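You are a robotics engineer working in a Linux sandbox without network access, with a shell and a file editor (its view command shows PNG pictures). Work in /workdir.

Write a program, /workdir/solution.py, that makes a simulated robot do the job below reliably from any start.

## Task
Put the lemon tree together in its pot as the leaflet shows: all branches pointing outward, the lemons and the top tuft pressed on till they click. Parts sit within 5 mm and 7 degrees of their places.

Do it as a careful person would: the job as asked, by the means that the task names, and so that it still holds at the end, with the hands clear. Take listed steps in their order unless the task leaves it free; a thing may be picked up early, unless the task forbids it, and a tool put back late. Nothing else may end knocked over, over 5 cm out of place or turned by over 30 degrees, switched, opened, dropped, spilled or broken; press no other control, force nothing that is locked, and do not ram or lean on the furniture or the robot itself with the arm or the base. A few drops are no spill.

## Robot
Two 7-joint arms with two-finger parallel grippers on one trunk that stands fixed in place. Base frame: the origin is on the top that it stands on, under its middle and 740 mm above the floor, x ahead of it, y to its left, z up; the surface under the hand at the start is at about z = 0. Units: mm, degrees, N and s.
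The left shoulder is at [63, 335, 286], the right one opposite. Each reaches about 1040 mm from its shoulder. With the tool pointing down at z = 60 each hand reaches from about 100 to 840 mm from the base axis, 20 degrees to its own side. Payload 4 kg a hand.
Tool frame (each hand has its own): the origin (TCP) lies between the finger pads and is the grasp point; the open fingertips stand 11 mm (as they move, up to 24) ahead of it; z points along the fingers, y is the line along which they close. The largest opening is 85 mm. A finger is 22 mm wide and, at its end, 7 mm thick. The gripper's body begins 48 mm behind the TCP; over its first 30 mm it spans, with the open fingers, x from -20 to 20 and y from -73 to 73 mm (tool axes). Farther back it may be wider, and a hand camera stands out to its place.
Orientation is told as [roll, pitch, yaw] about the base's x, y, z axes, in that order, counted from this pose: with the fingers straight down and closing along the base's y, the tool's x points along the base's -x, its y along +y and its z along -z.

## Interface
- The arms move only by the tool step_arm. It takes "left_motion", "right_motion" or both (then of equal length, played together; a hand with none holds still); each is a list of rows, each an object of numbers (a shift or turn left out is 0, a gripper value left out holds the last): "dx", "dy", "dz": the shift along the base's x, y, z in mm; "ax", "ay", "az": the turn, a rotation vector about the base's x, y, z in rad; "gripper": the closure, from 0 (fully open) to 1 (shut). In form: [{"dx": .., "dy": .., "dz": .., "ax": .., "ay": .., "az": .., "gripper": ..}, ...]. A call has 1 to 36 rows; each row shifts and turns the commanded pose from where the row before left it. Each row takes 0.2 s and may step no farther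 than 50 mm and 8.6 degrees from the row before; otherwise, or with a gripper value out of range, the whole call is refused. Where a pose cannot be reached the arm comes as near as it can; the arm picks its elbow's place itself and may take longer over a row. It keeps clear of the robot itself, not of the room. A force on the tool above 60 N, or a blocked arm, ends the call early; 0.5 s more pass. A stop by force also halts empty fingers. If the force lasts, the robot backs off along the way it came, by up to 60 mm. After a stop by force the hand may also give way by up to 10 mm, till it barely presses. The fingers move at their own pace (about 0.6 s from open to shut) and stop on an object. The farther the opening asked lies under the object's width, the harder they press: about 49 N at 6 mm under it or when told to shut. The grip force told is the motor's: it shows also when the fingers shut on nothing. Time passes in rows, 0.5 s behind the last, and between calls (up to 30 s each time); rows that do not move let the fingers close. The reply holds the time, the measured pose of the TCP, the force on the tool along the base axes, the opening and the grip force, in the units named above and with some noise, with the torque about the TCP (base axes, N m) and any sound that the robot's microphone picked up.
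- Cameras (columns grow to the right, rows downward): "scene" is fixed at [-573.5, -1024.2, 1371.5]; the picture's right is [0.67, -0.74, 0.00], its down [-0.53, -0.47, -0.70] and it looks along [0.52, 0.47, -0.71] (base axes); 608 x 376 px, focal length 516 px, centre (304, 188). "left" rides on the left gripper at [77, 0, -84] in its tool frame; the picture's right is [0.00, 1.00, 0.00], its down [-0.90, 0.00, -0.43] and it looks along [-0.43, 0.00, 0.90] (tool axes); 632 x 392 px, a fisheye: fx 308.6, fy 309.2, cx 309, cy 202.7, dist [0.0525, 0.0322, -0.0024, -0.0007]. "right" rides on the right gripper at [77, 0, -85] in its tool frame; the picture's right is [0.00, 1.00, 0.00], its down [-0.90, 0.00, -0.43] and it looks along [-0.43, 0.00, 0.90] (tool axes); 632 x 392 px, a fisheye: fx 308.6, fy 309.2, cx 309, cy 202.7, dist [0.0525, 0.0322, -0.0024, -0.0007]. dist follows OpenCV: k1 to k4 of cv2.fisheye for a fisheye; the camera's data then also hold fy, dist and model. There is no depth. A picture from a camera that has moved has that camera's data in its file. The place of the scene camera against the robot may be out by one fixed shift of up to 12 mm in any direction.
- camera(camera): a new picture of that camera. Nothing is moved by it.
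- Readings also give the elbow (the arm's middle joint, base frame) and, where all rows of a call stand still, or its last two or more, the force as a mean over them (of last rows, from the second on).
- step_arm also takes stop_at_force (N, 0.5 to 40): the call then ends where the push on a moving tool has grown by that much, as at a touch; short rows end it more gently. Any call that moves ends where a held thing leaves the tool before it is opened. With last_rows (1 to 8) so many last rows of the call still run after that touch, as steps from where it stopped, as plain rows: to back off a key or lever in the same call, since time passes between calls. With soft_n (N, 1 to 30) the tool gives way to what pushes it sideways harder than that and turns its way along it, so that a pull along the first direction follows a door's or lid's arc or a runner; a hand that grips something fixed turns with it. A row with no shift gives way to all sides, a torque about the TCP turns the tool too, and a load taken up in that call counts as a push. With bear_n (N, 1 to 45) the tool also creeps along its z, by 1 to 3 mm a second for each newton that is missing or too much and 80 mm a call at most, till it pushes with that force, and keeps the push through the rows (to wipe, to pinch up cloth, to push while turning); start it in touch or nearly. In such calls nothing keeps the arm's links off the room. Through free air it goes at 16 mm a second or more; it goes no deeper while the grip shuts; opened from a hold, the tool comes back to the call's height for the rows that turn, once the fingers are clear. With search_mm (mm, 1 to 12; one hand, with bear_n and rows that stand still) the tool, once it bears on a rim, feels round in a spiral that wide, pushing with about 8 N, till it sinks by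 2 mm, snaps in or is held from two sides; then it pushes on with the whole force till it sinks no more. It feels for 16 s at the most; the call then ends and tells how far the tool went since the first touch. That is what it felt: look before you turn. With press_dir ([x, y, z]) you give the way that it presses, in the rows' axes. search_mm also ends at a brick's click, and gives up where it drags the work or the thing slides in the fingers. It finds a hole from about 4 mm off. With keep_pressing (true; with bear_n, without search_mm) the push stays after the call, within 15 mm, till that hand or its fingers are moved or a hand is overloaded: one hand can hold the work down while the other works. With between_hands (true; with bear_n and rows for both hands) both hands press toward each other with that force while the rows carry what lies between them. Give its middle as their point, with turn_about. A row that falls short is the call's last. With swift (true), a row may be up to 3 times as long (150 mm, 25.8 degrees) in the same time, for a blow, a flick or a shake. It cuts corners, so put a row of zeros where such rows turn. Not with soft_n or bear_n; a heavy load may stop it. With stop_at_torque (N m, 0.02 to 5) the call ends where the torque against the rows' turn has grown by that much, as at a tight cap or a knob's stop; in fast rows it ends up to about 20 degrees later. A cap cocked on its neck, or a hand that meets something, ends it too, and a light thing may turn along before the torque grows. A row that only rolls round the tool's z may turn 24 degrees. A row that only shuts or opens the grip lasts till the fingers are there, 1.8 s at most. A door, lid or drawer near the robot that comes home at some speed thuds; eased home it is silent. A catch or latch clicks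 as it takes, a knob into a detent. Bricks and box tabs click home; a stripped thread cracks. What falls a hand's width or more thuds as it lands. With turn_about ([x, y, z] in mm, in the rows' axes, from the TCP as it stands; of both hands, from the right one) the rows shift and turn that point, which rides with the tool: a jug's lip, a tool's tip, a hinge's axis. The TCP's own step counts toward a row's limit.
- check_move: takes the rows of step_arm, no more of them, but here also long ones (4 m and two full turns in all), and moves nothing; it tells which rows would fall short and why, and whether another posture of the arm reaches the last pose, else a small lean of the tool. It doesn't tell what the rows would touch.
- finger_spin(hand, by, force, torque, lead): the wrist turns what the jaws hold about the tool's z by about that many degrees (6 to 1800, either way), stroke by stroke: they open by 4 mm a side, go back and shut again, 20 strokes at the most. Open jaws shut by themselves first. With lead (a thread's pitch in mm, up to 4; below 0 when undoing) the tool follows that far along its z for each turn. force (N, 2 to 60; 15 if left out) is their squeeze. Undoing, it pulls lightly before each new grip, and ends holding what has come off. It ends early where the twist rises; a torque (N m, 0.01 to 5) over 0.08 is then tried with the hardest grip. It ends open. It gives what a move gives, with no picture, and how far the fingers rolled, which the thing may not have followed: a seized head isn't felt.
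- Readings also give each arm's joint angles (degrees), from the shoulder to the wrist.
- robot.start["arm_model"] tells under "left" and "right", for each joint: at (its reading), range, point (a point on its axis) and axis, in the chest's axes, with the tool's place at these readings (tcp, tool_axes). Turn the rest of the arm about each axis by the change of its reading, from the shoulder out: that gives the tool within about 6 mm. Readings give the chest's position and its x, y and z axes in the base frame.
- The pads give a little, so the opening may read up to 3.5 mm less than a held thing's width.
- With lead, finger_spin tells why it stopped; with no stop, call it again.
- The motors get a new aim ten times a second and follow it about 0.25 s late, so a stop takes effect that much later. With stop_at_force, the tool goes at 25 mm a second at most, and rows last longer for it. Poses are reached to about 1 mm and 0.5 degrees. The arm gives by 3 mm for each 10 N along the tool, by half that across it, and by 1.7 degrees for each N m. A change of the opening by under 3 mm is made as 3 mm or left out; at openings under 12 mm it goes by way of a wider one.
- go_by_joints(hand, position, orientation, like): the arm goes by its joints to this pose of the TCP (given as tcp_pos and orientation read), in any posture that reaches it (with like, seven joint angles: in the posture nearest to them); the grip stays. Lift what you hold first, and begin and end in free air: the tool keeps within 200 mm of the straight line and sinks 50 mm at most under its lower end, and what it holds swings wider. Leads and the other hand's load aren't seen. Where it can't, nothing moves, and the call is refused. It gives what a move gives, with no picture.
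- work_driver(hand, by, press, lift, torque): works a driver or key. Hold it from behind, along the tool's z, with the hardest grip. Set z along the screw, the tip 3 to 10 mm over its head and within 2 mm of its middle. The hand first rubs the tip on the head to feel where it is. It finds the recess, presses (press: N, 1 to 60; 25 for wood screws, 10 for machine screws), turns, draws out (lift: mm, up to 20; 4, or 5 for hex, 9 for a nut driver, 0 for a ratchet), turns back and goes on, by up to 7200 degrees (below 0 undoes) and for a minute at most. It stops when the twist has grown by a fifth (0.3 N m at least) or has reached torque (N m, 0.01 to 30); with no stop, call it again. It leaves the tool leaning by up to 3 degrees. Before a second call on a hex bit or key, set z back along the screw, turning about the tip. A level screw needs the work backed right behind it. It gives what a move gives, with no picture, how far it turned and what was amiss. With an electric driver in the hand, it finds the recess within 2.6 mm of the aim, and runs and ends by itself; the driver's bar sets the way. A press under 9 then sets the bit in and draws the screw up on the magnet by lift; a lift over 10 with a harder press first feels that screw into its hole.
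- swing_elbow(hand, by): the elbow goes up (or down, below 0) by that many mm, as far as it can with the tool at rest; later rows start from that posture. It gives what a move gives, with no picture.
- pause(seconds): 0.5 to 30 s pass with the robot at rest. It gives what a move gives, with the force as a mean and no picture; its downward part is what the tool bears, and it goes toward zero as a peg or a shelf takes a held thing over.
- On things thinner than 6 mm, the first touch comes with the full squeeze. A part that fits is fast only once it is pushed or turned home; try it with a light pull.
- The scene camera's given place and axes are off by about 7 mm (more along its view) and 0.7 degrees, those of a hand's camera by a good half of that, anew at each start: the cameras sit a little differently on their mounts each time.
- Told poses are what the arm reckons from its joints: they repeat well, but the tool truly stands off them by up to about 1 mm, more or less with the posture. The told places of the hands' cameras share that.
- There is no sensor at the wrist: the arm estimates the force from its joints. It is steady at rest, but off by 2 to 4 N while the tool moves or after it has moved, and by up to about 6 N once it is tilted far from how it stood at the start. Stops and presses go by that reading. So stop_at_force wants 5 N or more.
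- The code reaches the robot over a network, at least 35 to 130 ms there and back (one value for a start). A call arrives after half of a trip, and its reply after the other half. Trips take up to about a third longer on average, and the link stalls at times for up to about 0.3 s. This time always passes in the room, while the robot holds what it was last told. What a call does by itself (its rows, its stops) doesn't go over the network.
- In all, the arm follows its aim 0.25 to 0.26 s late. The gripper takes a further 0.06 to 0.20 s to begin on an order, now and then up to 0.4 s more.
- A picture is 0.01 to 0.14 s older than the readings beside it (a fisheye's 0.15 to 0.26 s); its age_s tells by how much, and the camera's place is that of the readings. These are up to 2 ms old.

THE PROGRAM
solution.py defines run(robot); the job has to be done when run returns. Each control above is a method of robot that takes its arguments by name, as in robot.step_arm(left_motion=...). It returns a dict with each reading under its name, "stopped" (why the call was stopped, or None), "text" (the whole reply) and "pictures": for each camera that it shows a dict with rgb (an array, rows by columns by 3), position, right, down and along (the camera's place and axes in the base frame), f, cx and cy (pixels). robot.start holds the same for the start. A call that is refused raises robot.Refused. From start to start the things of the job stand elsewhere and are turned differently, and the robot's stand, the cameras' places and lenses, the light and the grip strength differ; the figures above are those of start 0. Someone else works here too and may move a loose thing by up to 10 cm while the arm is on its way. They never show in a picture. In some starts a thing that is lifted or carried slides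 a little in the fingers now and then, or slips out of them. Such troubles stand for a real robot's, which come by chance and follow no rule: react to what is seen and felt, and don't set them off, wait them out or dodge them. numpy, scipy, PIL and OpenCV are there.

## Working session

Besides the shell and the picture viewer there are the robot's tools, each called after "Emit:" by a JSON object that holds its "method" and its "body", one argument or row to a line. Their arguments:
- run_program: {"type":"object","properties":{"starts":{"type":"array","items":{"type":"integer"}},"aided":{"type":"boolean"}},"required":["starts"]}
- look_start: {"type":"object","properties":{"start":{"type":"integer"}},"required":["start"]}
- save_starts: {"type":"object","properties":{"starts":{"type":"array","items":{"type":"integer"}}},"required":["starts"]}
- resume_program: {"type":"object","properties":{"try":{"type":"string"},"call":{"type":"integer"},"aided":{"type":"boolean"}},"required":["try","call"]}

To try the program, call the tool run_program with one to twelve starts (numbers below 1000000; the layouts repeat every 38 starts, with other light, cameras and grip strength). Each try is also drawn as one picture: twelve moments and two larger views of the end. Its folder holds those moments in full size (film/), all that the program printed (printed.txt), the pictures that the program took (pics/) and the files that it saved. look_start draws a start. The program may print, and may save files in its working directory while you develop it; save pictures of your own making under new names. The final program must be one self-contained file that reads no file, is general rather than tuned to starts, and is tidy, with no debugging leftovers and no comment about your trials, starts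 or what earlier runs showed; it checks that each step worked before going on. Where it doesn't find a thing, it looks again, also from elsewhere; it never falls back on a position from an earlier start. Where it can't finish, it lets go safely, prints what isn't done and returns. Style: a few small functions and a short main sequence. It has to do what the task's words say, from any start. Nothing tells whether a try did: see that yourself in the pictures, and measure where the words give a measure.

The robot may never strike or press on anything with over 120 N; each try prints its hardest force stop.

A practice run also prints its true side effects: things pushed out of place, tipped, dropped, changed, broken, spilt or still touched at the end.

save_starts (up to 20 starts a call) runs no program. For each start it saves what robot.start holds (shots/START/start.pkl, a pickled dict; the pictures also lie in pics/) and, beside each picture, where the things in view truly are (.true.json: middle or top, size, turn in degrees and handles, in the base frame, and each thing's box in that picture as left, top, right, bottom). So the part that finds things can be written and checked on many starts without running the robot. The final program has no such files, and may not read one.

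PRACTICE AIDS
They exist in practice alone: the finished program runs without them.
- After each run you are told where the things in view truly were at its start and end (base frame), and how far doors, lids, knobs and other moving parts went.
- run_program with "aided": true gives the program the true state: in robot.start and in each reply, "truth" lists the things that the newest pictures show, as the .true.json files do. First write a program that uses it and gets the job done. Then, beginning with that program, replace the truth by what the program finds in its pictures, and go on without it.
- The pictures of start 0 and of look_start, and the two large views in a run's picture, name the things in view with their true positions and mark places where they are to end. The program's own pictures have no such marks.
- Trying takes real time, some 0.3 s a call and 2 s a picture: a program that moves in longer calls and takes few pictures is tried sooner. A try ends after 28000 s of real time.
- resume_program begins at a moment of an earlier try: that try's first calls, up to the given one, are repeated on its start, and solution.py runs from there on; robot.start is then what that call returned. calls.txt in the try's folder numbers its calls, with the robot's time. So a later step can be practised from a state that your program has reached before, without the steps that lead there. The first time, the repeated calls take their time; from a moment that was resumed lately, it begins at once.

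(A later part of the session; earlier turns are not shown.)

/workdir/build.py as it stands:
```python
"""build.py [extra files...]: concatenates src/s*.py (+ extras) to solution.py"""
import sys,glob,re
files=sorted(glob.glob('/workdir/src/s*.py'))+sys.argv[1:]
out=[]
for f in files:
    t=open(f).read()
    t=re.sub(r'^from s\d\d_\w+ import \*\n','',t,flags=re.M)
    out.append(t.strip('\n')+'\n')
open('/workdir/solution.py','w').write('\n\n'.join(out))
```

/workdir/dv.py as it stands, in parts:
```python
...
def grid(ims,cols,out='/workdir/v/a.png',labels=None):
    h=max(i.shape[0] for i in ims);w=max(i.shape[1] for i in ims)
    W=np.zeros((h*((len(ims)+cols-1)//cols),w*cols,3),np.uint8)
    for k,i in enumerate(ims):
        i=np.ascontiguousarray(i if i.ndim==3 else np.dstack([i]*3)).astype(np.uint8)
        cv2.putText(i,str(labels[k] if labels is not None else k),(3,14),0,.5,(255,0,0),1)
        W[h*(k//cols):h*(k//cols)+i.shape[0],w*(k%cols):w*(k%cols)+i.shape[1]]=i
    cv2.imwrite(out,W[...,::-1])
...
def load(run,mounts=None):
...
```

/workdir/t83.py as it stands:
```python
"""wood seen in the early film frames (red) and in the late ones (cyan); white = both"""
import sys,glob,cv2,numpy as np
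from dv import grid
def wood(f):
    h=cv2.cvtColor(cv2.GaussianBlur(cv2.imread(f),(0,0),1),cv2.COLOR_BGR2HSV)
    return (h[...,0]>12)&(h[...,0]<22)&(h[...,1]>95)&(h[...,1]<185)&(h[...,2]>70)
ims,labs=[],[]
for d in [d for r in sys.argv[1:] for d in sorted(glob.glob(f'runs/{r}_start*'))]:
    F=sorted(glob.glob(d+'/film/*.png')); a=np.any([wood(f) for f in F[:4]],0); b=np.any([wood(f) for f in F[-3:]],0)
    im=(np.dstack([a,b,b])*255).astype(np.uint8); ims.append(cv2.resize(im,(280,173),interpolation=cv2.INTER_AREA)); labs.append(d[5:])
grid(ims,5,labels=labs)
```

View /workdir/v/a.png

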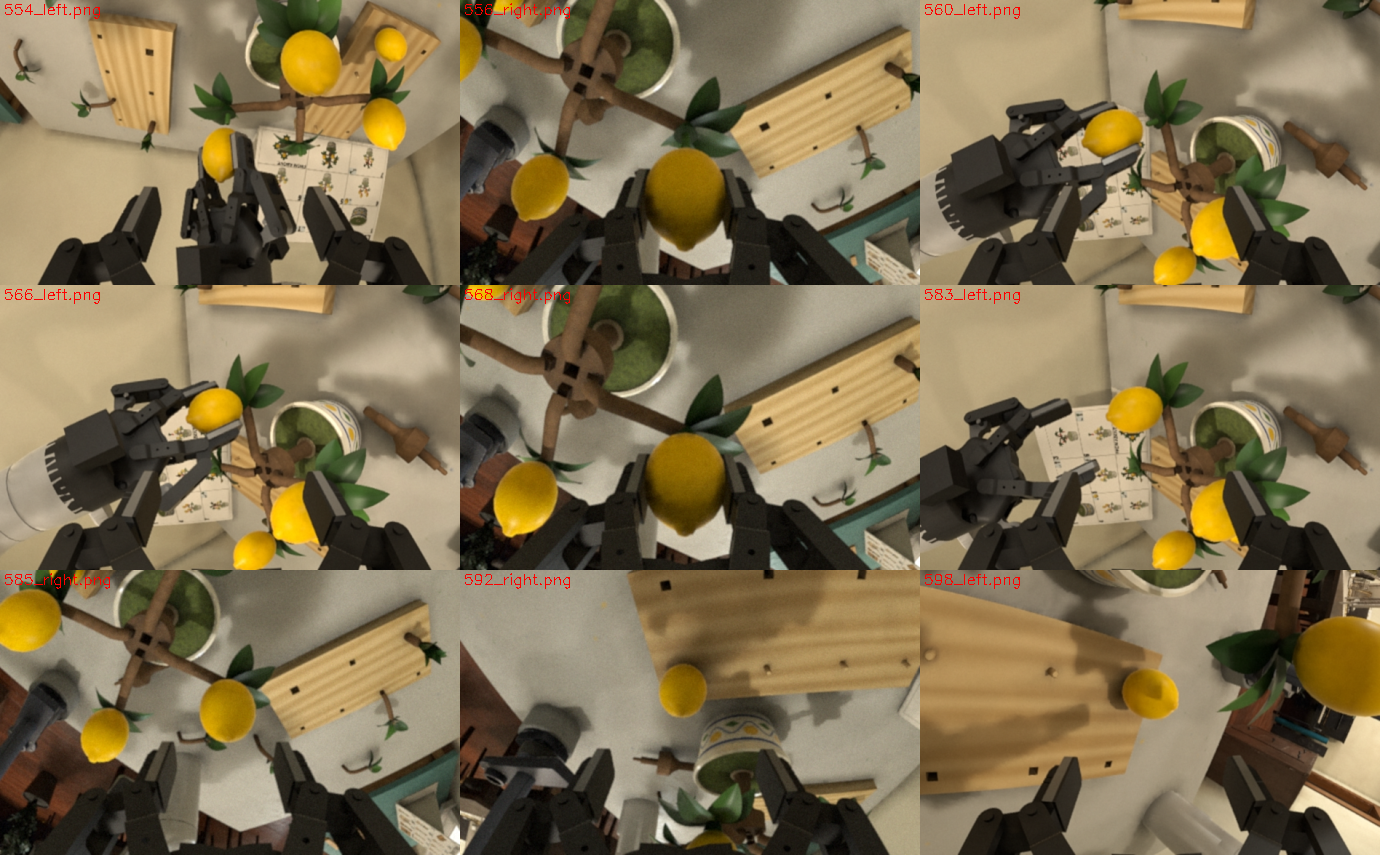

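```bash
cd /workdir && python3 - <<'EOF'
import cv2,glob,json,numpy as np
from dv import grid
F=sorted(glob.glob('runs/033_start191/pics/*.png'))
F=[f for f in F if '/000_' not in f][160:169]
for f in F: print(f.split('/')[-1], np.round(json.load(open(f[:-3]+'json'))['position']))
grid([cv2.resize(cv2.imread(f)[...,::-1],(400,248),interpolation=cv2.INTER_AREA) for f in F],3,labels=[f.split('/')[-1] for f in F])
EOF
```

```text
634_left.png [502. 118. 263.]
636_right.png [277.  -3. 248.]
648_left.png [502. 118. 263.]
650_right.png [250.  -1. 310.]
661_left.png [ 59. -61. 191.]
665_left.png [ 79. -72. 159.]
670_left.png [ 77.  82. 354.]
674_right.png [ 361. -178.  308.]
678_left.png [  47. -188.  327.]
```

View /workdir/v/a.png

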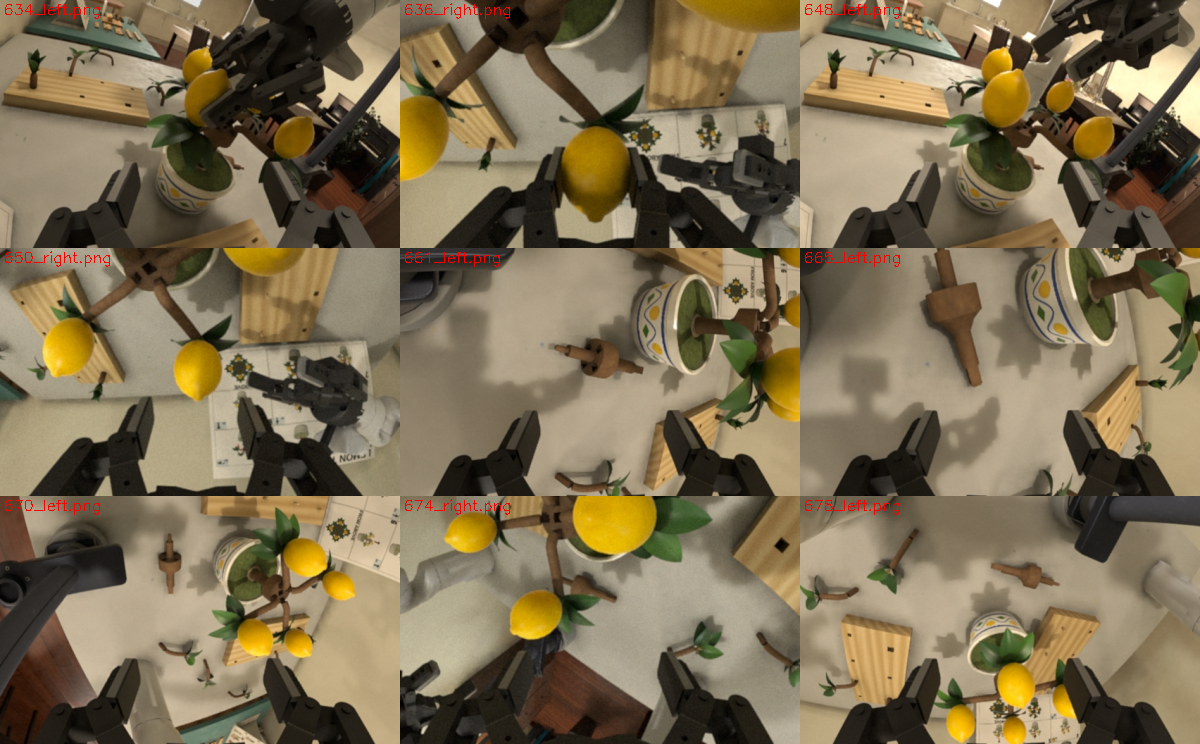

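Emit:
{"method": "run_program", "body": {
  "starts": [192,193,194,195,196,197,198,199,200,201,202,203]
}}

```text
start 192: the program ran to its end; ended at 2100 s after 1124 calls; force stops 0; side effects: none; picture: runs/034_start192/film.png
truly, at the start (base frame, mm): painted pot middle [522.0, 92.0, 40.0], turned -64.0 degrees; thick trunk middle [173.0, -12.0, 17.0], turned 151.0 degrees; thin trunk middle [352.0, 70.0, 21.0], turned 91.0 degrees; long branch middle [217.0, 675.0, 20.0], turned 127.0 degrees; blossom sprig middle [320.0, -328.0, 20.0], turned 161.0 degrees; long branch middle [305.0, 186.0, 20.0], turned -147.0 degrees; blossom sprig middle [114.0, -209.0, 20.0], turned 113.0 degrees; long branch middle [403.0, 562.0, 37.0], turned 98.0 degrees; blossom sprig middle [328.0, 24.0, 27.0], turned -176.0 degrees; long branch middle [488.0, 574.0, 37.0], turned 98.0 degrees; blossom sprig middle [576.0, -151.0, 20.0], turned -95.0 degrees; imitation lemon middle [255.0, 386.0, 61.0], turned -82.0 degrees; imitation lemon middle [340.0, 399.0, 61.0], turned -82.0 degrees; imitation lemon middle [425.0, 411.0, 61.0], turned -82.0 degrees; imitation lemon middle [510.0, 423.0, 61.0], turned -82.0 degrees; leaf tuft middle [464.0, -47.0, 72.0], turned -88.0 degrees
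truly, at the end (base frame, mm): painted pot middle [522.0, 92.0, 40.0], turned -64.0 degrees; thick trunk middle [522.0, 92.0, 96.0], turned -154.0 degrees; thin trunk middle [522.0, 92.0, 198.0], turned -64.0 degrees; long branch middle [454.0, 59.0, 159.0], turned -154.0 degrees; blossom sprig middle [541.0, 149.0, 235.0], turned 71.0 degrees; long branch middle [555.0, 24.0, 159.0], turned -64.0 degrees; blossom sprig middle [466.0, 111.0, 235.0], turned 161.0 degrees; long branch middle [489.0, 160.0, 159.0], turned 116.0 degrees; blossom sprig middle [579.0, 73.0, 235.0], turned -19.0 degrees; long branch middle [590.0, 126.0, 159.0], turned 26.0 degrees; blossom sprig middle [503.0, 36.0, 235.0], turned -109.0 degrees; imitation lemon middle [561.0, 13.0, 205.0], turned -49.0 degrees; imitation lemon middle [601.0, 131.0, 205.0], turned 107.0 degrees; imitation lemon middle [443.0, 53.0, 205.0], turned -6.0 degrees; imitation lemon middle [483.0, 172.0, 205.0], turned -36.0 degrees; leaf tuft middle [525.0, 97.0, 292.0], turned -123.0 degrees
Trying again: the lemon slipped out.
Trying again: the sprig is not where it was.
The tree is put together.

start 193: the program ran to its end; ended at 2049 s after 1046 calls; force stops 0; side effects: none; picture: runs/034_start193/film.png
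truly, at the start (base frame, mm): painted pot middle [417.0, 8.0, 40.0], turned 49.0 degrees; thick trunk middle [686.0, -343.0, 17.0], turned -126.0 degrees; thin trunk middle [238.0, -155.0, 21.0], turned -42.0 degrees; long branch middle [224.0, 332.0, 20.0], turned 75.0 degrees; blossom sprig middle [234.0, -218.0, 27.0], turned -138.0 degrees; long branch middle [225.0, 15.0, 20.0], turned -148.0 degrees; blossom sprig middle [178.0, -285.0, 20.0], turned -104.0 degrees; long branch middle [418.0, 353.0, 37.0], turned 96.0 degrees; blossom sprig middle [432.0, -408.0, 36.0], turned 89.0 degrees; long branch middle [504.0, 362.0, 37.0], turned 96.0 degrees; blossom sprig middle [559.0, -144.0, 20.0], turned 87.0 degrees; imitation lemon middle [262.0, 185.0, 61.0], turned -84.0 degrees; imitation lemon middle [347.0, 193.0, 61.0], turned -84.0 degrees; imitation lemon middle [433.0, 202.0, 61.0], turned -84.0 degrees; imitation lemon middle [519.0, 210.0, 61.0], turned -84.0 degrees; leaf tuft middle [544.0, -253.0, 72.0], turned -80.0 degrees
truly, at the end (base frame, mm): painted pot middle [417.0, 8.0, 40.0], turned 49.0 degrees; thick trunk middle [417.0, 8.0, 96.0], turned 49.0 degrees; thin trunk middle [417.0, 8.0, 198.0], turned -41.0 degrees; long branch middle [474.0, -42.0, 159.0], turned -41.0 degrees; blossom sprig middle [357.0, 4.0, 235.0], turned -176.0 degrees; long branch middle [360.0, 58.0, 159.0], turned 139.0 degrees; blossom sprig middle [413.0, 68.0, 235.0], turned 94.0 degrees; long branch middle [367.0, -49.0, 159.0], turned -131.0 degrees; blossom sprig middle [421.0, -51.0, 235.0], turned -86.0 degrees; long branch middle [467.0, 65.0, 159.0], turned 49.0 degrees; blossom sprig middle [476.0, 12.0, 235.0], turned 4.0 degrees; imitation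 lemon middle [475.0, 74.0, 205.0], turned -134.0 degrees; imitation lemon middle [350.0, 66.0, 205.0], turned -110.0 degrees; imitation lemon middle [359.0, -59.0, 205.0], turned 94.0 degrees; imitation lemon middle [483.0, -50.0, 205.0], turned -39.0 degrees; leaf tuft middle [412.0, 7.0, 292.0], turned 18.0 degrees
The tree is put together.

start 194: the program ran to its end; ended at 1972 s after 1074 calls; force stops 0; side effects: none; picture: runs/034_start194/film.png
truly, at the start (base frame, mm): painted pot middle [441.0, -301.0, 40.0], turned 92.0 degrees; thick trunk middle [119.0, -450.0, 31.0], turned -125.0 degrees; thin trunk middle [594.0, -288.0, 21.0], turned 175.0 degrees; long branch middle [191.0, 161.0, 20.0], turned 86.0 degrees; blossom sprig middle [279.0, -655.0, 20.0], turned -153.0 degrees; long branch middle [330.0, 188.0, 37.0], turned 83.0 degrees; blossom sprig middle [267.0, -282.0, 20.0], turned -61.0 degrees; long branch middle [312.0, -128.0, 20.0], turned 175.0 degrees; blossom sprig middle [562.0, -480.0, 20.0], turned -47.0 degrees; long branch middle [501.0, 167.0, 37.0], turned 83.0 degrees; blossom sprig middle [392.0, -702.0, 20.0], turned 0.0 degrees; imitation lemon middle [226.0, 47.0, 61.0], turned -97.0 degrees; imitation lemon middle [311.0, 37.0, 61.0], turned -97.0 degrees; imitation lemon middle [397.0, 26.0, 61.0], turned -97.0 degrees; imitation lemon middle [482.0, 15.0, 61.0], turned -97.0 degrees; leaf tuft middle [427.0, -453.0, 72.0], turned -93.0 degrees
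truly, at the end (base frame, mm): painted pot middle [441.0, -301.0, 40.0], turned 92.0 degrees; thick trunk middle [440.0, -301.0, 96.0], turned -88.0 degrees; thin trunk middle [440.0, -301.0, 198.0], turned -178.0 degrees; long branch middle [516.0, -299.0, 159.0], turned 2.0 degrees; blossom sprig middle [481.0, -258.0, 235.0], turned 47.0 degrees; long branch middle [438.0, -226.0, 159.0], turned 92.0 degrees; blossom sprig middle [396.0, -261.0, 235.0], turned 137.0 degrees; long branch middle [443.0, -377.0, 159.0], turned -88.0 degrees; blossom sprig middle [484.0, -342.0, 235.0], turned -43.0 degrees; long branch middle [365.0, -304.0, 159.0], turned -178.0 degrees; blossom sprig middle [400.0, -345.0, 235.0], turned -133.0 degrees; imitation lemon middle [437.0, -213.0, 205.0], turned -13.0 degrees; imitation lemon middle [352.0, -305.0, 205.0], turned 59.0 degrees; imitation lemon middle [444.0, -390.0, 205.0], turned 117.0 degrees; imitation lemon middle [529.0, -298.0, 205.0], turned -165.0 degrees; leaf tuft middle [437.0, -306.0, 292.0], turned 56.0 degrees
Trying again: the branch has slid in the fingers.
The tree is put together.

start 195: the program ran to its end; ended at 2141 s after 1111 calls; force stops 0; side effects: none; picture: runs/034_start195/film.png
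truly, at the start (base frame, mm): painted pot middle [357.0, -106.0, 40.0], turned -176.0 degrees; thick trunk middle [640.0, -290.0, 17.0], turned 159.0 degrees; thin trunk middle [518.0, -104.0, 21.0], turned 31.0 degrees; long branch middle [157.0, -86.0, 20.0], turned -52.0 degrees; blossom sprig middle [163.0, -440.0, 20.0], turned -3.0 degrees; long branch middle [314.0, 338.0, 20.0], turned 127.0 degrees; blossom sprig middle [188.0, -274.0, 20.0], turned -118.0 degrees; long branch middle [66.0, 196.0, 20.0], turned -55.0 degrees; blossom sprig middle [418.0, -536.0, 20.0], turned 159.0 degrees; long branch middle [515.0, 216.0, 37.0], turned 87.0 degrees; blossom sprig middle [654.0, -464.0, 20.0], turned 19.0 degrees; imitation lemon middle [250.0, 78.0, 61.0], turned -93.0 degrees; imitation lemon middle [336.0, 73.0, 61.0], turned -93.0 degrees; imitation lemon middle [421.0, 69.0, 61.0], turned -93.0 degrees; imitation lemon middle [507.0, 64.0, 61.0], turned -93.0 degrees; leaf tuft middle [562.0, -281.0, 72.0], turned -90.0 degrees
truly, at the end (base frame, mm): painted pot middle [357.0, -106.0, 40.0], turned -176.0 degrees; thick trunk middle [357.0, -106.0, 96.0], turned 4.0 degrees; thin trunk middle [357.0, -106.0, 198.0], turned 4.0 degrees; long branch middle [352.0, -30.0, 159.0], turned 94.0 degrees; blossom sprig middle [402.0, -145.0, 235.0], turned -41.0 degrees; long branch middle [362.0, -181.0, 159.0], turned -86.0 degrees; blossom sprig middle [312.0, -67.0, 235.0], turned 139.0 degrees; long branch middle [433.0, -101.0, 159.0], turned 4.0 degrees; blossom sprig middle [318.0, -151.0, 235.0], turned -131.0 degrees; long branch middle [282.0, -111.0, 159.0], turned -176.0 degrees; blossom sprig middle [396.0, -61.0, 235.0], turned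 49.0 degrees; imitation lemon middle [445.0, -100.0, 205.0], turned -79.0 degrees; imitation lemon middle [363.0, -194.0, 205.0], turned -129.0 degrees; imitation lemon middle [269.0, -112.0, 205.0], turned 152.0 degrees; imitation lemon middle [351.0, -18.0, 205.0], turned 113.0 degrees; leaf tuft middle [355.0, -111.0, 292.0], turned 65.0 degrees
The tree is put together.

start 196: the program ran to its end; ended at 2165 s after 1124 calls; force stops 0; side effects: none; picture: runs/034_start196/film.png
truly, at the start (base frame, mm): painted pot middle [374.0, -125.0, 40.0], turned -76.0 degrees; thick trunk middle [503.0, -541.0, 17.0], turned 25.0 degrees; thin trunk middle [159.0, -426.0, 21.0], turned 11.0 degrees; long branch middle [199.0, 212.0, 30.0], turned -41.0 degrees; blossom sprig middle [300.0, -512.0, 20.0], turned -12.0 degrees; long branch middle [337.0, 243.0, 37.0], turned 90.0 degrees; blossom sprig middle [194.0, -247.0, 20.0], turned -150.0 degrees; long branch middle [212.0, -5.0, 20.0], turned -176.0 degrees; blossom sprig middle [537.0, -240.0, 20.0], turned 111.0 degrees; long branch middle [466.0, 341.0, 20.0], turned 73.0 degrees; blossom sprig middle [376.0, -266.0, 18.0], turned -112.0 degrees; imitation lemon middle [251.0, 90.0, 61.0], turned -90.0 degrees; imitation lemon middle [337.0, 90.0, 61.0], turned -90.0 degrees; imitation lemon middle [423.0, 90.0, 61.0], turned -90.0 degrees; imitation lemon middle [509.0, 90.0, 61.0], turned -90.0 degrees; leaf tuft middle [490.0, -345.0, 72.0], turned -90.0 degrees
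truly, at the end (base frame, mm): painted pot middle [374.0, -125.0, 40.0], turned -76.0 degrees; thick trunk middle [374.0, -125.0, 96.0], turned 14.0 degrees; thin trunk middle [375.0, -125.0, 198.0], turned -166.0 degrees; long branch middle [356.0, -51.0, 159.0], turned 104.0 degrees; blossom sprig middle [324.0, -94.0, 235.0], turned 149.0 degrees; long branch middle [393.0, -198.0, 159.0], turned -76.0 degrees; blossom sprig middle [405.0, -74.0, 235.0], turned 59.0 degrees; long branch middle [448.0, -106.0, 159.0], turned 14.0 degrees; blossom sprig middle [343.0, -175.0, 235.0], turned -121.0 degrees; long branch middle [301.0, -143.0, 159.0], turned -166.0 degrees; blossom sprig middle [426.0, -155.0, 235.0], turned -31.0 degrees; imitation lemon middle [396.0, -210.0, 205.0], turned 28.0 degrees; imitation lemon middle [460.0, -103.0, 205.0], turned 64.0 degrees; imitation lemon middle [353.0, -39.0, 205.0], turned -97.0 degrees; imitation lemon middle [289.0, -146.0, 205.0], turned 13.0 degrees; leaf tuft middle [378.0, -121.0, 292.0], turned -136.0 degrees
The tree is put together.

start 197: the program ran to its end; ended at 1950 s after 1017 calls; force stops 0; side effects: none; picture: runs/034_start197/film.png
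truly, at the start (base frame, mm): painted pot middle [353.0, 224.0, 40.0], turned 106.0 degrees; thick trunk middle [519.0, -7.0, 17.0], turned -142.0 degrees; thin trunk middle [560.0, 157.0, 21.0], turned 159.0 degrees; long branch middle [176.0, 225.0, 20.0], turned -17.0 degrees; blossom sprig middle [349.0, 48.0, 20.0], turned 25.0 degrees; long branch middle [295.0, 571.0, 37.0], turned 101.0 degrees; blossom sprig middle [419.0, -229.0, 45.0], turned -92.0 degrees; long branch middle [379.0, 587.0, 37.0], turned 101.0 degrees; blossom sprig middle [287.0, -190.0, 20.0], turned -69.0 degrees; long branch middle [464.0, 603.0, 37.0], turned 101.0 degrees; blossom sprig middle [518.0, -203.0, 37.0], turned 81.0 degrees; imitation lemon middle [238.0, 406.0, 61.0], turned -79.0 degrees; imitation lemon middle [323.0, 421.0, 61.0], turned -79.0 degrees; imitation lemon middle [407.0, 437.0, 61.0], turned -79.0 degrees; imitation lemon middle [492.0, 453.0, 61.0], turned -79.0 degrees; leaf tuft middle [577.0, -90.0, 72.0], turned -92.0 degrees
truly, at the end (base frame, mm): painted pot middle [353.0, 224.0, 40.0], turned 106.0 degrees; thick trunk middle [353.0, 224.0, 96.0], turned -164.0 degrees; thin trunk middle [353.0, 224.0, 198.0], turned -164.0 degrees; long branch middle [373.0, 151.0, 159.0], turned -74.0 degrees; blossom sprig middle [324.0, 172.0, 235.0], turned -119.0 degrees; long branch middle [426.0, 244.0, 159.0], turned 16.0 degrees; blossom sprig middle [301.0, 253.0, 235.0], turned 151.0 degrees; long branch middle [333.0, 297.0, 159.0], turned 106.0 degrees; blossom sprig middle [405.0, 195.0, 235.0], turned -29.0 degrees; long branch middle [280.0, 204.0, 159.0], turned -164.0 degrees; blossom sprig middle [382.0, 276.0, 235.0], turned 61.0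 degrees; imitation lemon middle [329.0, 309.0, 205.0], turned -113.0 degrees; imitation lemon middle [268.0, 201.0, 205.0], turned -143.0 degrees; imitation lemon middle [377.0, 139.0, 205.0], turned 143.0 degrees; imitation lemon middle [438.0, 248.0, 205.0], turned 4.0 degrees; leaf tuft middle [352.0, 219.0, 292.0], turned 77.0 degrees
The tree is put together.

start 198: the program ran to its end; ended at 2371 s after 1196 calls; force stops 0; side effects: none; picture: runs/034_start198/film.png
truly, at the start (base frame, mm): painted pot middle [541.0, -146.0, 40.0], turned 1.0 degrees; thick trunk middle [383.0, -471.0, 18.0], turned 73.0 degrees; thin trunk middle [254.0, -587.0, 21.0], turned -94.0 degrees; long branch middle [265.0, 340.0, 20.0], turned 7.0 degrees; blossom sprig middle [210.0, -503.0, 20.0], turned 179.0 degrees; long branch middle [335.0, -156.0, 20.0], turned -45.0 degrees; blossom sprig middle [545.0, -335.0, 20.0], turned 26.0 degrees; long branch middle [397.0, 237.0, 37.0], turned 90.0 degrees; blossom sprig middle [333.0, -465.0, 45.0], turned -96.0 degrees; long branch middle [483.0, 238.0, 37.0], turned 90.0 degrees; blossom sprig middle [495.0, -451.0, 20.0], turned 12.0 degrees; imitation lemon middle [226.0, 84.0, 61.0], turned -90.0 degrees; imitation lemon middle [312.0, 84.0, 61.0], turned -90.0 degrees; imitation lemon middle [398.0, 85.0, 61.0], turned -90.0 degrees; imitation lemon middle [484.0, 85.0, 61.0], turned -90.0 degrees; leaf tuft middle [414.0, -328.0, 72.0], turned -96.0 degrees
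truly, at the end (base frame, mm): painted pot middle [541.0, -146.0, 40.0], turned 1.0 degrees; thick trunk middle [541.0, -146.0, 96.0], turned -179.0 degrees; thin trunk middle [541.0, -146.0, 198.0], turned 1.0 degrees; long branch middle [540.0, -71.0, 159.0], turned 91.0 degrees; blossom sprig middle [500.0, -189.0, 235.0], turned -134.0 degrees; long branch middle [466.0, -147.0, 159.0], turned -179.0 degrees; blossom sprig middle [584.0, -188.0, 235.0], turned -44.0 degrees; long branch middle [542.0, -222.0, 159.0], turned -89.0 degrees; blossom sprig middle [583.0, -104.0, 235.0], turned 46.0 degrees; long branch middle [617.0, -145.0, 159.0], turned 1.0 degrees; blossom sprig middle [499.0, -105.0, 235.0], turned 136.0 degrees; imitation lemon middle [629.0, -145.0, 205.0], turned 164.0 degrees; imitation lemon middle [540.0, -58.0, 205.0], turned 71.0 degrees; imitation lemon middle [543.0, -235.0, 205.0], turned -141.0 degrees; imitation lemon middle [453.0, -148.0, 205.0], turned 94.0 degrees; leaf tuft middle [539.0, -142.0, 292.0], turned -59.0 degrees
Trying again: the thin trunk is not where it was.
Trying again: the sprig did not go in.
Trying again: the sprig is not where it was.
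Trying again: no clear way for the left arm.
The tree is put together.

start 199: the program ran to its end; ended at 1862 s after 1033 calls; force stops 0; side effects: none; picture: runs/034_start199/film.png
truly, at the start (base frame, mm): painted pot middle [388.0, 176.0, 40.0], turned -47.0 degrees; thick trunk middle [122.0, 122.0, 17.0], turned -157.0 degrees; thin trunk middle [204.0, 121.0, 21.0], turned -117.0 degrees; long branch middle [180.0, 569.0, 37.0], turned 85.0 degrees; blossom sprig middle [153.0, -183.0, 18.0], turned 83.0 degrees; long branch middle [265.0, 562.0, 37.0], turned 85.0 degrees; blossom sprig middle [187.0, 24.0, 20.0], turned -1.0 degrees; long branch middle [351.0, 554.0, 37.0], turned 85.0 degrees; blossom sprig middle [373.0, -189.0, 45.0], turned -90.0 degrees; long branch middle [437.0, 547.0, 37.0], turned 85.0 degrees; blossom sprig middle [619.0, -132.0, 20.0], turned 122.0 degrees; imitation lemon middle [167.0, 417.0, 61.0], turned -95.0 degrees; imitation lemon middle [252.0, 410.0, 61.0], turned -95.0 degrees; imitation lemon middle [338.0, 402.0, 61.0], turned -95.0 degrees; imitation lemon middle [424.0, 395.0, 61.0], turned -95.0 degrees; leaf tuft middle [440.0, -45.0, 72.0], turned -90.0 degrees
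truly, at the end (base frame, mm): painted pot middle [388.0, 176.0, 40.0], turned -47.0 degrees; thick trunk middle [388.0, 176.0, 96.0], turned -137.0 degrees; thin trunk middle [389.0, 176.0, 198.0], turned -137.0 degrees; long branch middle [337.0, 231.0, 159.0], turned 133.0 degrees; blossom sprig middle [448.0, 174.0, 235.0], turned -2.0 degrees; long branch middle [444.0, 228.0, 159.0], turned 43.0 degrees; blossom sprig middle [329.0, 178.0, 235.0], turned 178.0 degrees; long branch middle [440.0, 121.0, 159.0], turned -47.0 degrees; blossom sprig middle [391.0, 236.0, 235.0], turned 88.0 degrees; long branch middle [333.0, 125.0, 159.0], turned -137.0 degrees; blossom sprig middle [387.0, 117.0, 235.0], turned -92.0 degrees; imitation lemon middle [328.0, 241.0, 205.0], turned 150.0 degrees; imitation lemon middle [453.0, 236.0, 205.0], turned -135.0 degrees; imitation lemon middle [324.0, 116.0, 205.0], turned -30.0 degrees; imitation lemon middle [448.0, 112.0, 205.0], turned -39.0 degrees; leaf tuft middle [390.0, 181.0, 292.0], turned -107.0 degrees
The tree is put together.

start 200: the program ran to its end; ended at 1919 s after 1061 calls; force stops 0; side effects: none; picture: runs/034_start200/film.png
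truly, at the start (base frame, mm): painted pot middle [382.0, 63.0, 40.0], turned -1.0 degrees; thick trunk middle [226.0, -141.0, 17.0], turned -54.0 degrees; thin trunk middle [571.0, -83.0, 21.0], turned 128.0 degrees; long branch middle [222.0, 27.0, 20.0], turned -61.0 degrees; blossom sprig middle [217.0, -261.0, 20.0], turned -97.0 degrees; long branch middle [327.0, 364.0, 37.0], turned 101.0 degrees; blossom sprig middle [201.0, -393.0, 20.0], turned -16.0 degrees; long branch middle [411.0, 380.0, 37.0], turned 101.0 degrees; blossom sprig middle [364.0, -425.0, 20.0], turned 95.0 degrees; long branch middle [496.0, 396.0, 37.0], turned 101.0 degrees; blossom sprig middle [483.0, -453.0, 20.0], turned -85.0 degrees; imitation lemon middle [271.0, 198.0, 61.0], turned -79.0 degrees; imitation lemon middle [355.0, 214.0, 61.0], turned -79.0 degrees; imitation lemon middle [440.0, 230.0, 61.0], turned -79.0 degrees; imitation lemon middle [524.0, 246.0, 61.0], turned -79.0 degrees; leaf tuft middle [565.0, -179.0, 72.0], turned -94.0 degrees
truly, at the end (base frame, mm): painted pot middle [382.0, 63.0, 40.0], turned -1.0 degrees; thick trunk middle [382.0, 63.0, 96.0], turned 89.0 degrees; thin trunk middle [382.0, 62.0, 198.0], turned 89.0 degrees; long branch middle [383.0, 138.0, 159.0], turned 89.0 degrees; blossom sprig middle [340.0, 21.0, 235.0], turned -136.0 degrees; long branch middle [381.0, -13.0, 159.0], turned -91.0 degrees; blossom sprig middle [424.0, 20.0, 235.0], turned -46.0 degrees; long branch middle [306.0, 63.0, 159.0], turned 179.0 degrees; blossom sprig middle [424.0, 104.0, 235.0], turned 44.0 degrees; long branch middle [458.0, 62.0, 159.0], turned -1.0 degrees; blossom sprig middle [340.0, 105.0, 235.0], turned 134.0 degrees;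 imitation lemon middle [470.0, 62.0, 205.0], turned 123.0 degrees; imitation lemon middle [383.0, 151.0, 205.0], turned -40.0 degrees; imitation lemon middle [294.0, 64.0, 205.0], turned 35.0 degrees; imitation lemon middle [381.0, -26.0, 205.0], turned 123.0 degrees; leaf tuft middle [385.0, 58.0, 292.0], turned 120.0 degrees
The tree is put together.

start 201: the program ran to its end; ended at 1794 s after 982 calls; force stops 0; side effects: none; picture: runs/034_start201/film.png
truly, at the start (base frame, mm): painted pot middle [571.0, -285.0, 40.0], turned -167.0 degrees; thick trunk middle [336.0, -444.0, 48.0], turned -39.0 degrees; thin trunk middle [179.0, -379.0, 21.0], turned 176.0 degrees; long branch middle [192.0, 175.0, 20.0], turned 58.0 degrees; blossom sprig middle [63.0, -537.0, 20.0], turned 14.0 degrees; long branch middle [251.0, -216.0, 20.0], turned 153.0 degrees; blossom sprig middle [415.0, -190.0, 20.0], turned 70.0 degrees; long branch middle [422.0, 112.0, 37.0], turned 86.0 degrees; blossom sprig middle [413.0, -541.0, 37.0], turned 75.0 degrees; long branch middle [508.0, 106.0, 37.0], turned 86.0 degrees; blossom sprig middle [649.0, -613.0, 20.0], turned 152.0 degrees; imitation lemon middle [239.0, -27.0, 61.0], turned -94.0 degrees; imitation lemon middle [325.0, -34.0, 61.0], turned -94.0 degrees; imitation lemon middle [410.0, -40.0, 61.0], turned -94.0 degrees; imitation lemon middle [496.0, -46.0, 61.0], turned -94.0 degrees; leaf tuft middle [529.0, -420.0, 72.0], turned -91.0 degrees
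truly, at the end (base frame, mm): painted pot middle [571.0, -285.0, 40.0], turned -167.0 degrees; thick trunk middle [570.0, -285.0, 96.0], turned -77.0 degrees; thin trunk middle [570.0, -285.0, 198.0], turned 13.0 degrees; long branch middle [588.0, -359.0, 159.0], turned -77.0 degrees; blossom sprig middle [519.0, -254.0, 235.0], turned 148.0 degrees; long branch middle [553.0, -212.0, 159.0], turned 103.0 degrees; blossom sprig middle [621.0, -316.0, 235.0], turned -32.0 degrees; long branch middle [644.0, -268.0, 159.0], turned 13.0 degrees; blossom sprig middle [539.0, -336.0, 235.0], turned -122.0 degrees; long branch middle [497.0, -303.0, 159.0], turned -167.0 degrees; blossom sprig middle [602.0, -234.0, 235.0], turned 58.0 degrees; imitation lemon middle [550.0, -199.0, 205.0], turned 129.0 degrees; imitation lemon middle [656.0, -265.0, 205.0], turned 145.0 degrees; imitation lemon middle [591.0, -371.0, 205.0], turned 42.0 degrees; imitation lemon middle [485.0, -306.0, 205.0], turned -123.0 degrees; leaf tuft middle [567.0, -281.0, 292.0], turned -45.0 degrees
The tree is put together.

start 202: the program ran to its end; ended at 2372 s after 1198 calls; force stops 0; side effects: none; picture: runs/034_start202/film.png
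truly, at the start (base frame, mm): painted pot middle [239.0, -200.0, 40.0], turned -121.0 degrees; thick trunk middle [487.0, -266.0, 17.0], turned -96.0 degrees; thin trunk middle [162.0, -355.0, 21.0], turned 166.0 degrees; long branch middle [134.0, 7.0, 20.0], turned 98.0 degrees; blossom sprig middle [115.0, -465.0, 20.0], turned -179.0 degrees; long branch middle [337.0, 143.0, 37.0], turned 90.0 degrees; blossom sprig middle [596.0, -318.0, 20.0], turned 78.0 degrees; long branch middle [423.0, 143.0, 37.0], turned 90.0 degrees; blossom sprig middle [466.0, -681.0, 20.0], turned -39.0 degrees; long branch middle [509.0, 143.0, 37.0], turned 90.0 degrees; blossom sprig middle [674.0, -487.0, 20.0], turned -80.0 degrees; imitation lemon middle [251.0, -10.0, 61.0], turned -90.0 degrees; imitation lemon middle [337.0, -10.0, 61.0], turned -90.0 degrees; imitation lemon middle [423.0, -10.0, 61.0], turned -90.0 degrees; imitation lemon middle [509.0, -10.0, 61.0], turned -90.0 degrees; leaf tuft middle [463.0, -376.0, 72.0], turned -94.0 degrees
truly, at the end (base frame, mm): painted pot middle [239.0, -200.0, 40.0], turned -121.0 degrees; thick trunk middle [239.0, -200.0, 96.0], turned -31.0 degrees; thin trunk middle [238.0, -200.0, 198.0], turned 149.0 degrees; long branch middle [199.0, -264.0, 159.0], turned -121.0 degrees; blossom sprig middle [252.0, -258.0, 235.0], turned -76.0 degrees; long branch middle [278.0, -135.0, 159.0], turned 59.0 degrees; blossom sprig middle [224.0, -142.0, 235.0], turned 104.0 degrees; long branch middle [303.0, -239.0, 159.0], turned -31.0 degrees; blossom sprig middle [296.0, -186.0, 235.0], turned 14.0 degrees; long branch middle [174.0, -161.0, 159.0], turned 149.0 degrees; blossom sprig middle [181.0, -214.0, 235.0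], turned -166.0 degrees; imitation lemon middle [193.0, -275.0, 205.0], turned 63.0 degrees; imitation lemon middle [314.0, -245.0, 205.0], turned -14.0 degrees; imitation lemon middle [163.0, -154.0, 205.0], turned 40.0 degrees; imitation lemon middle [284.0, -124.0, 205.0], turned 165.0 degrees; leaf tuft middle [238.0, -194.0, 292.0], turned -91.0 degrees
Trying again: the thick trunk slipped out.
Trying again: the thin trunk has slid in the fingers.
Trying again: the sprig slipped out.
Trying again: the sprig slipped out.
Trying again: the sprig did not go in.
The tree is put together.

start 203: the program ran to its end; ended at 1957 s after 1092 calls; force stops 0; side effects: none; picture: runs/034_start203/film.png
truly, at the start (base frame, mm): painted pot middle [312.0, 303.0, 40.0], turned 3.0 degrees; thick trunk middle [233.0, -125.0, 18.0], turned -75.0 degrees; thin trunk middle [464.0, 263.0, 21.0], turned -57.0 degrees; long branch middle [15.0, 560.0, 20.0], turned 127.0 degrees; blossom sprig middle [371.0, -197.0, 20.0], turned 67.0 degrees; long branch middle [291.0, 638.0, 37.0], turned 94.0 degrees; blossom sprig middle [371.0, 139.0, 27.0], turned 13.0 degrees; long branch middle [377.0, 644.0, 37.0], turned 94.0 degrees; blossom sprig middle [126.0, 140.0, 20.0], turned 67.0 degrees; long branch middle [462.0, 651.0, 37.0], turned 94.0 degrees; blossom sprig middle [636.0, -160.0, 20.0], turned 53.0 degrees; imitation lemon middle [217.0, 479.0, 61.0], turned -86.0 degrees; imitation lemon middle [303.0, 486.0, 61.0], turned -86.0 degrees; imitation lemon middle [388.0, 492.0, 61.0], turned -86.0 degrees; imitation lemon middle [474.0, 499.0, 61.0], turned -86.0 degrees; leaf tuft middle [506.0, 34.0, 72.0], turned -84.0 degrees
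truly, at the end (base frame, mm): painted pot middle [312.0, 303.0, 40.0], turned 3.0 degrees; thick trunk middle [311.0, 303.0, 96.0], turned -87.0 degrees; thin trunk middle [311.0, 303.0, 198.0], turned 3.0 degrees; long branch middle [387.0, 307.0, 159.0], turned 3.0 degrees; blossom sprig middle [351.0, 347.0, 235.0], turned 48.0 degrees; long branch middle [307.0, 378.0, 159.0], turned 93.0 degrees; blossom sprig middle [267.0, 343.0, 235.0], turned 138.0 degrees; long branch middle [236.0, 298.0, 159.0], turned -177.0 degrees; blossom sprig middle [272.0, 258.0, 235.0], turned -132.0 degrees; long branch middle [316.0, 227.0, 159.0], turned -87.0 degrees; blossom sprig middle [356.0, 263.0, 235.0], turned -42.0 degrees; imitation lemon middle [223.0, 298.0, 205.0], turned -120.0 degrees; imitation lemon middle [306.0, 391.0, 205.0], turned -151.0 degrees; imitation lemon middle [317.0, 215.0, 205.0], turned -112.0 degrees; imitation lemon middle [399.0, 308.0, 205.0], turned -39.0 degrees; leaf tuft middle [316.0, 301.0, 292.0], turned 155.0 degrees
The tree is put together.
```

```bash
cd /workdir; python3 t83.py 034
```

```text
(no output)
```

View /workdir/v/a.png

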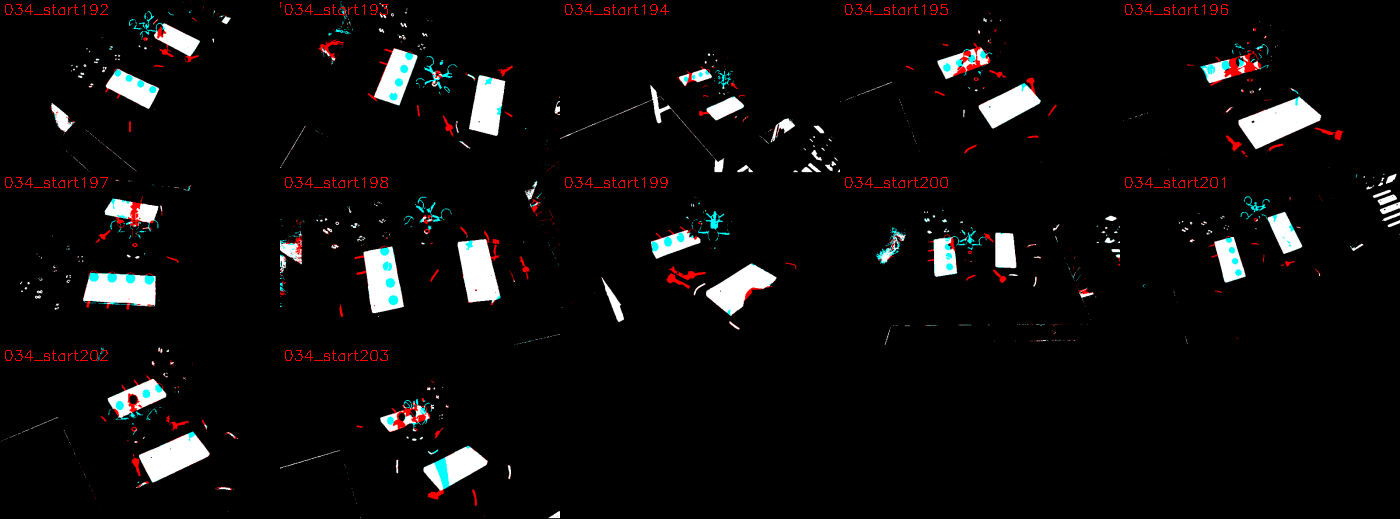

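```bash
cd /workdir; cmp solution.py tmp/solution_033.py && python3 build.py exp/devlog.py exp/dev.py; cat t84.py
```

```text
"""least gap of hand, links and held part to known things on all logged go_by_joints moves"""
from rs import *
import sys
np.set_printoptions(precision=0,suppress=True,linewidth=170)
for arg in sys.argv[1:]:
    run,start=map(int,arg.split(':'))
    log=unpickle_all(rundir(run,start)+'/log.pkl'); S=unpickle_all(rundir(run,start)+'/shots.pkl'); ST=unpickle_all(rundir(run,start)+'/states.pkl')
    arms={h:Arm(log[0][2]['arm_model'][h],log[0][2]['chest position']) for h in HANDS}
    prev=log[0][2]; key=None; cnt=0; out=[]
    for n,(name,args,r) in enumerate(l[:3] for l in log):
        if not(isinstance(r,dict) and 'left_tcp_pos' in r): continue
        if name=='go_by_joints' and n>ST[0]['n']:
            s=[s for s in S if s['n']<n][-1]; st=[x for x in ST if x['n']<n][-1]
            rows=s['things'] if s['n']>st['n'] else [(x['kind'],x['frame'],x['hand'],x['seat']) for x in st['rows']]
            if key is not (s,st) and key!=(s['n'],st['n']):
                key=(s['n'],st['n']); T=mk(rows); free=[t for t in T if not t.hand]
                pts=[apply(t.frame,t.shape.points) for t in free]; own=np.repeat(np.arange(len(free)),[len(p) for p in pts]); tree=cKDTree(np.concatenate(pts),balanced_tree=False)
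            h=args['hand']; a,b=(np.radians(x[h+'_joint angles']) for x in (prev,r)); w=float(np.clip(prev[h+'_grip_width'],0,85))
            L,tool=link_balls(arms[h],sweep(a,b,0.005)); cnt+=1
            groups={'links':L,'hand':carry(tool,hand_balls(w))}
            for t in T:
                if t.hand==h and w>3: groups['held '+t.kind]=carry(tool@t.frame,t.shape.balls)
            for g,B in groups.items():
                d,i=tree.query(B[...,:3],distance_upper_bound=B[...,3].max()+10); d=d-B[...,3]
                if d.min()<6 and np.diff(np.r_[a,b].reshape(2,7),axis=0).any():
                    k=np.unravel_index(d.argmin(),d.shape); t=free[own[i[k]]]
                    nxt=next((l[0] for l in log[n+1:n+4] if l[0]!='pause'),'')
                    out.append(f"{n} {h[0]} {g} w{w:.0f} {d.min():.0f}mm {t.kind}{'*' if t.seat else ''} @{k[0]/(len(d)-1):.2f} ends {d[0].min():.0f},{d[-1].min():.0f} then {nxt[:4]}")
        prev=r
    print(arg,cnt,out,flush=True)
```

Emit:
{"method": "run_program", "body": {
  "starts": [191,198],
  "aided": true
}}

```text
start 191: the program ran to its end; ended at 1900 s after 1069 calls; force stops 0; side effects: none; picture: runs/035_start191/film.png
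truly, at the start (base frame, mm): painted pot middle [309.0, -52.0, 40.0], turned 22.0 degrees; thick trunk middle [252.0, -566.0, 17.0], turned -115.0 degrees; thin trunk middle [193.0, -96.0, 21.0], turned -108.0 degrees; long branch middle [127.0, 186.0, 20.0], turned -124.0 degrees; blossom sprig middle [259.0, -404.0, 20.0], turned -86.0 degrees; long branch middle [337.0, 243.0, 37.0], turned 90.0 degrees; blossom sprig middle [177.0, -268.0, 20.0], turned -26.0 degrees; long branch middle [423.0, 243.0, 37.0], turned 90.0 degrees; blossom sprig middle [520.0, -429.0, 45.0], turned -95.0 degrees; long branch middle [509.0, 243.0, 37.0], turned 90.0 degrees; blossom sprig middle [437.0, -608.0, 20.0], turned -9.0 degrees; imitation lemon middle [251.0, 90.0, 61.0], turned -90.0 degrees; imitation lemon middle [337.0, 90.0, 61.0], turned -90.0 degrees; imitation lemon middle [423.0, 90.0, 61.0], turned -90.0 degrees; imitation lemon middle [509.0, 90.0, 61.0], turned -90.0 degrees; leaf tuft middle [599.0, -291.0, 72.0], turned -95.0 degrees
truly, at the end (base frame, mm): painted pot middle [309.0, -52.0, 40.0], turned 22.0 degrees; thick trunk middle [309.0, -52.0, 96.0], turned -158.0 degrees; thin trunk middle [309.0, -51.0, 198.0], turned -68.0 degrees; long branch middle [239.0, -80.0, 159.0], turned -158.0 degrees; blossom sprig middle [332.0, 3.0, 235.0], turned 67.0 degrees; long branch middle [337.0, -122.0, 159.0], turned -68.0 degrees; blossom sprig middle [286.0, -106.0, 235.0], turned -113.0 degrees; long branch middle [280.0, 18.0, 159.0], turned 112.0 degrees; blossom sprig middle [254.0, -28.0, 235.0], turned 157.0 degrees; long branch middle [379.0, -23.0, 159.0], turned 22.0 degrees; blossom sprig middle [364.0, -75.0, 235.0], turned -23.0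 degrees; imitation lemon middle [276.0, 30.0, 205.0], turned 141.0 degrees; imitation lemon middle [391.0, -19.0, 205.0], turned 81.0 degrees; imitation lemon middle [227.0, -85.0, 205.0], turned 2.0 degrees; imitation lemon middle [342.0, -134.0, 205.0], turned -90.0 degrees; leaf tuft middle [313.0, -55.0, 292.0], turned 144.0 degrees
[1069 t=1900 r=2235 c=316] The tree is put together.

start 198: the program ran to its end; ended at 2110 s after 1125 calls; force stops 0; side effects: none; picture: runs/035_start198/film.png
truly, at the start (base frame, mm): painted pot middle [541.0, -146.0, 40.0], turned 1.0 degrees; thick trunk middle [383.0, -471.0, 18.0], turned 73.0 degrees; thin trunk middle [254.0, -587.0, 21.0], turned -94.0 degrees; long branch middle [265.0, 340.0, 20.0], turned 7.0 degrees; blossom sprig middle [210.0, -503.0, 20.0], turned 179.0 degrees; long branch middle [335.0, -156.0, 20.0], turned -45.0 degrees; blossom sprig middle [545.0, -335.0, 20.0], turned 26.0 degrees; long branch middle [397.0, 237.0, 37.0], turned 90.0 degrees; blossom sprig middle [333.0, -465.0, 45.0], turned -96.0 degrees; long branch middle [483.0, 238.0, 37.0], turned 90.0 degrees; blossom sprig middle [495.0, -451.0, 20.0], turned 12.0 degrees; imitation lemon middle [226.0, 84.0, 61.0], turned -90.0 degrees; imitation lemon middle [312.0, 84.0, 61.0], turned -90.0 degrees; imitation lemon middle [398.0, 85.0, 61.0], turned -90.0 degrees; imitation lemon middle [484.0, 85.0, 61.0], turned -90.0 degrees; leaf tuft middle [414.0, -328.0, 72.0], turned -96.0 degrees
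truly, at the end (base frame, mm): painted pot middle [541.0, -146.0, 40.0], turned 1.0 degrees; thick trunk middle [541.0, -146.0, 96.0], turned -179.0 degrees; thin trunk middle [541.0, -146.0, 198.0], turned -179.0 degrees; long branch middle [540.0, -71.0, 159.0], turned 91.0 degrees; blossom sprig middle [500.0, -189.0, 235.0], turned -134.0 degrees; long branch middle [466.0, -147.0, 159.0], turned -179.0 degrees; blossom sprig middle [499.0, -105.0, 235.0], turned 136.0 degrees; long branch middle [542.0, -222.0, 159.0], turned -89.0 degrees; blossom sprig middle [583.0, -104.0, 235.0], turned 46.0 degrees; long branch middle [617.0, -145.0, 159.0], turned 1.0 degrees; blossom sprig middle [584.0, -188.0, 235.0], turned -44.0 degrees; imitation lemon middle [629.0, -145.0, 205.0], turned 71.0 degrees; imitation lemon middle [540.0, -58.0, 205.0], turned 78.0 degrees; imitation lemon middle [543.0, -234.0, 205.0], turned 147.0 degrees; imitation lemon middle [453.0, -147.0, 205.0], turned 9.0 degrees; leaf tuft middle [542.0, -151.0, 292.0], turned 91.0 degrees
[1125 t=2110 r=2425 c=418] The tree is put together.
```

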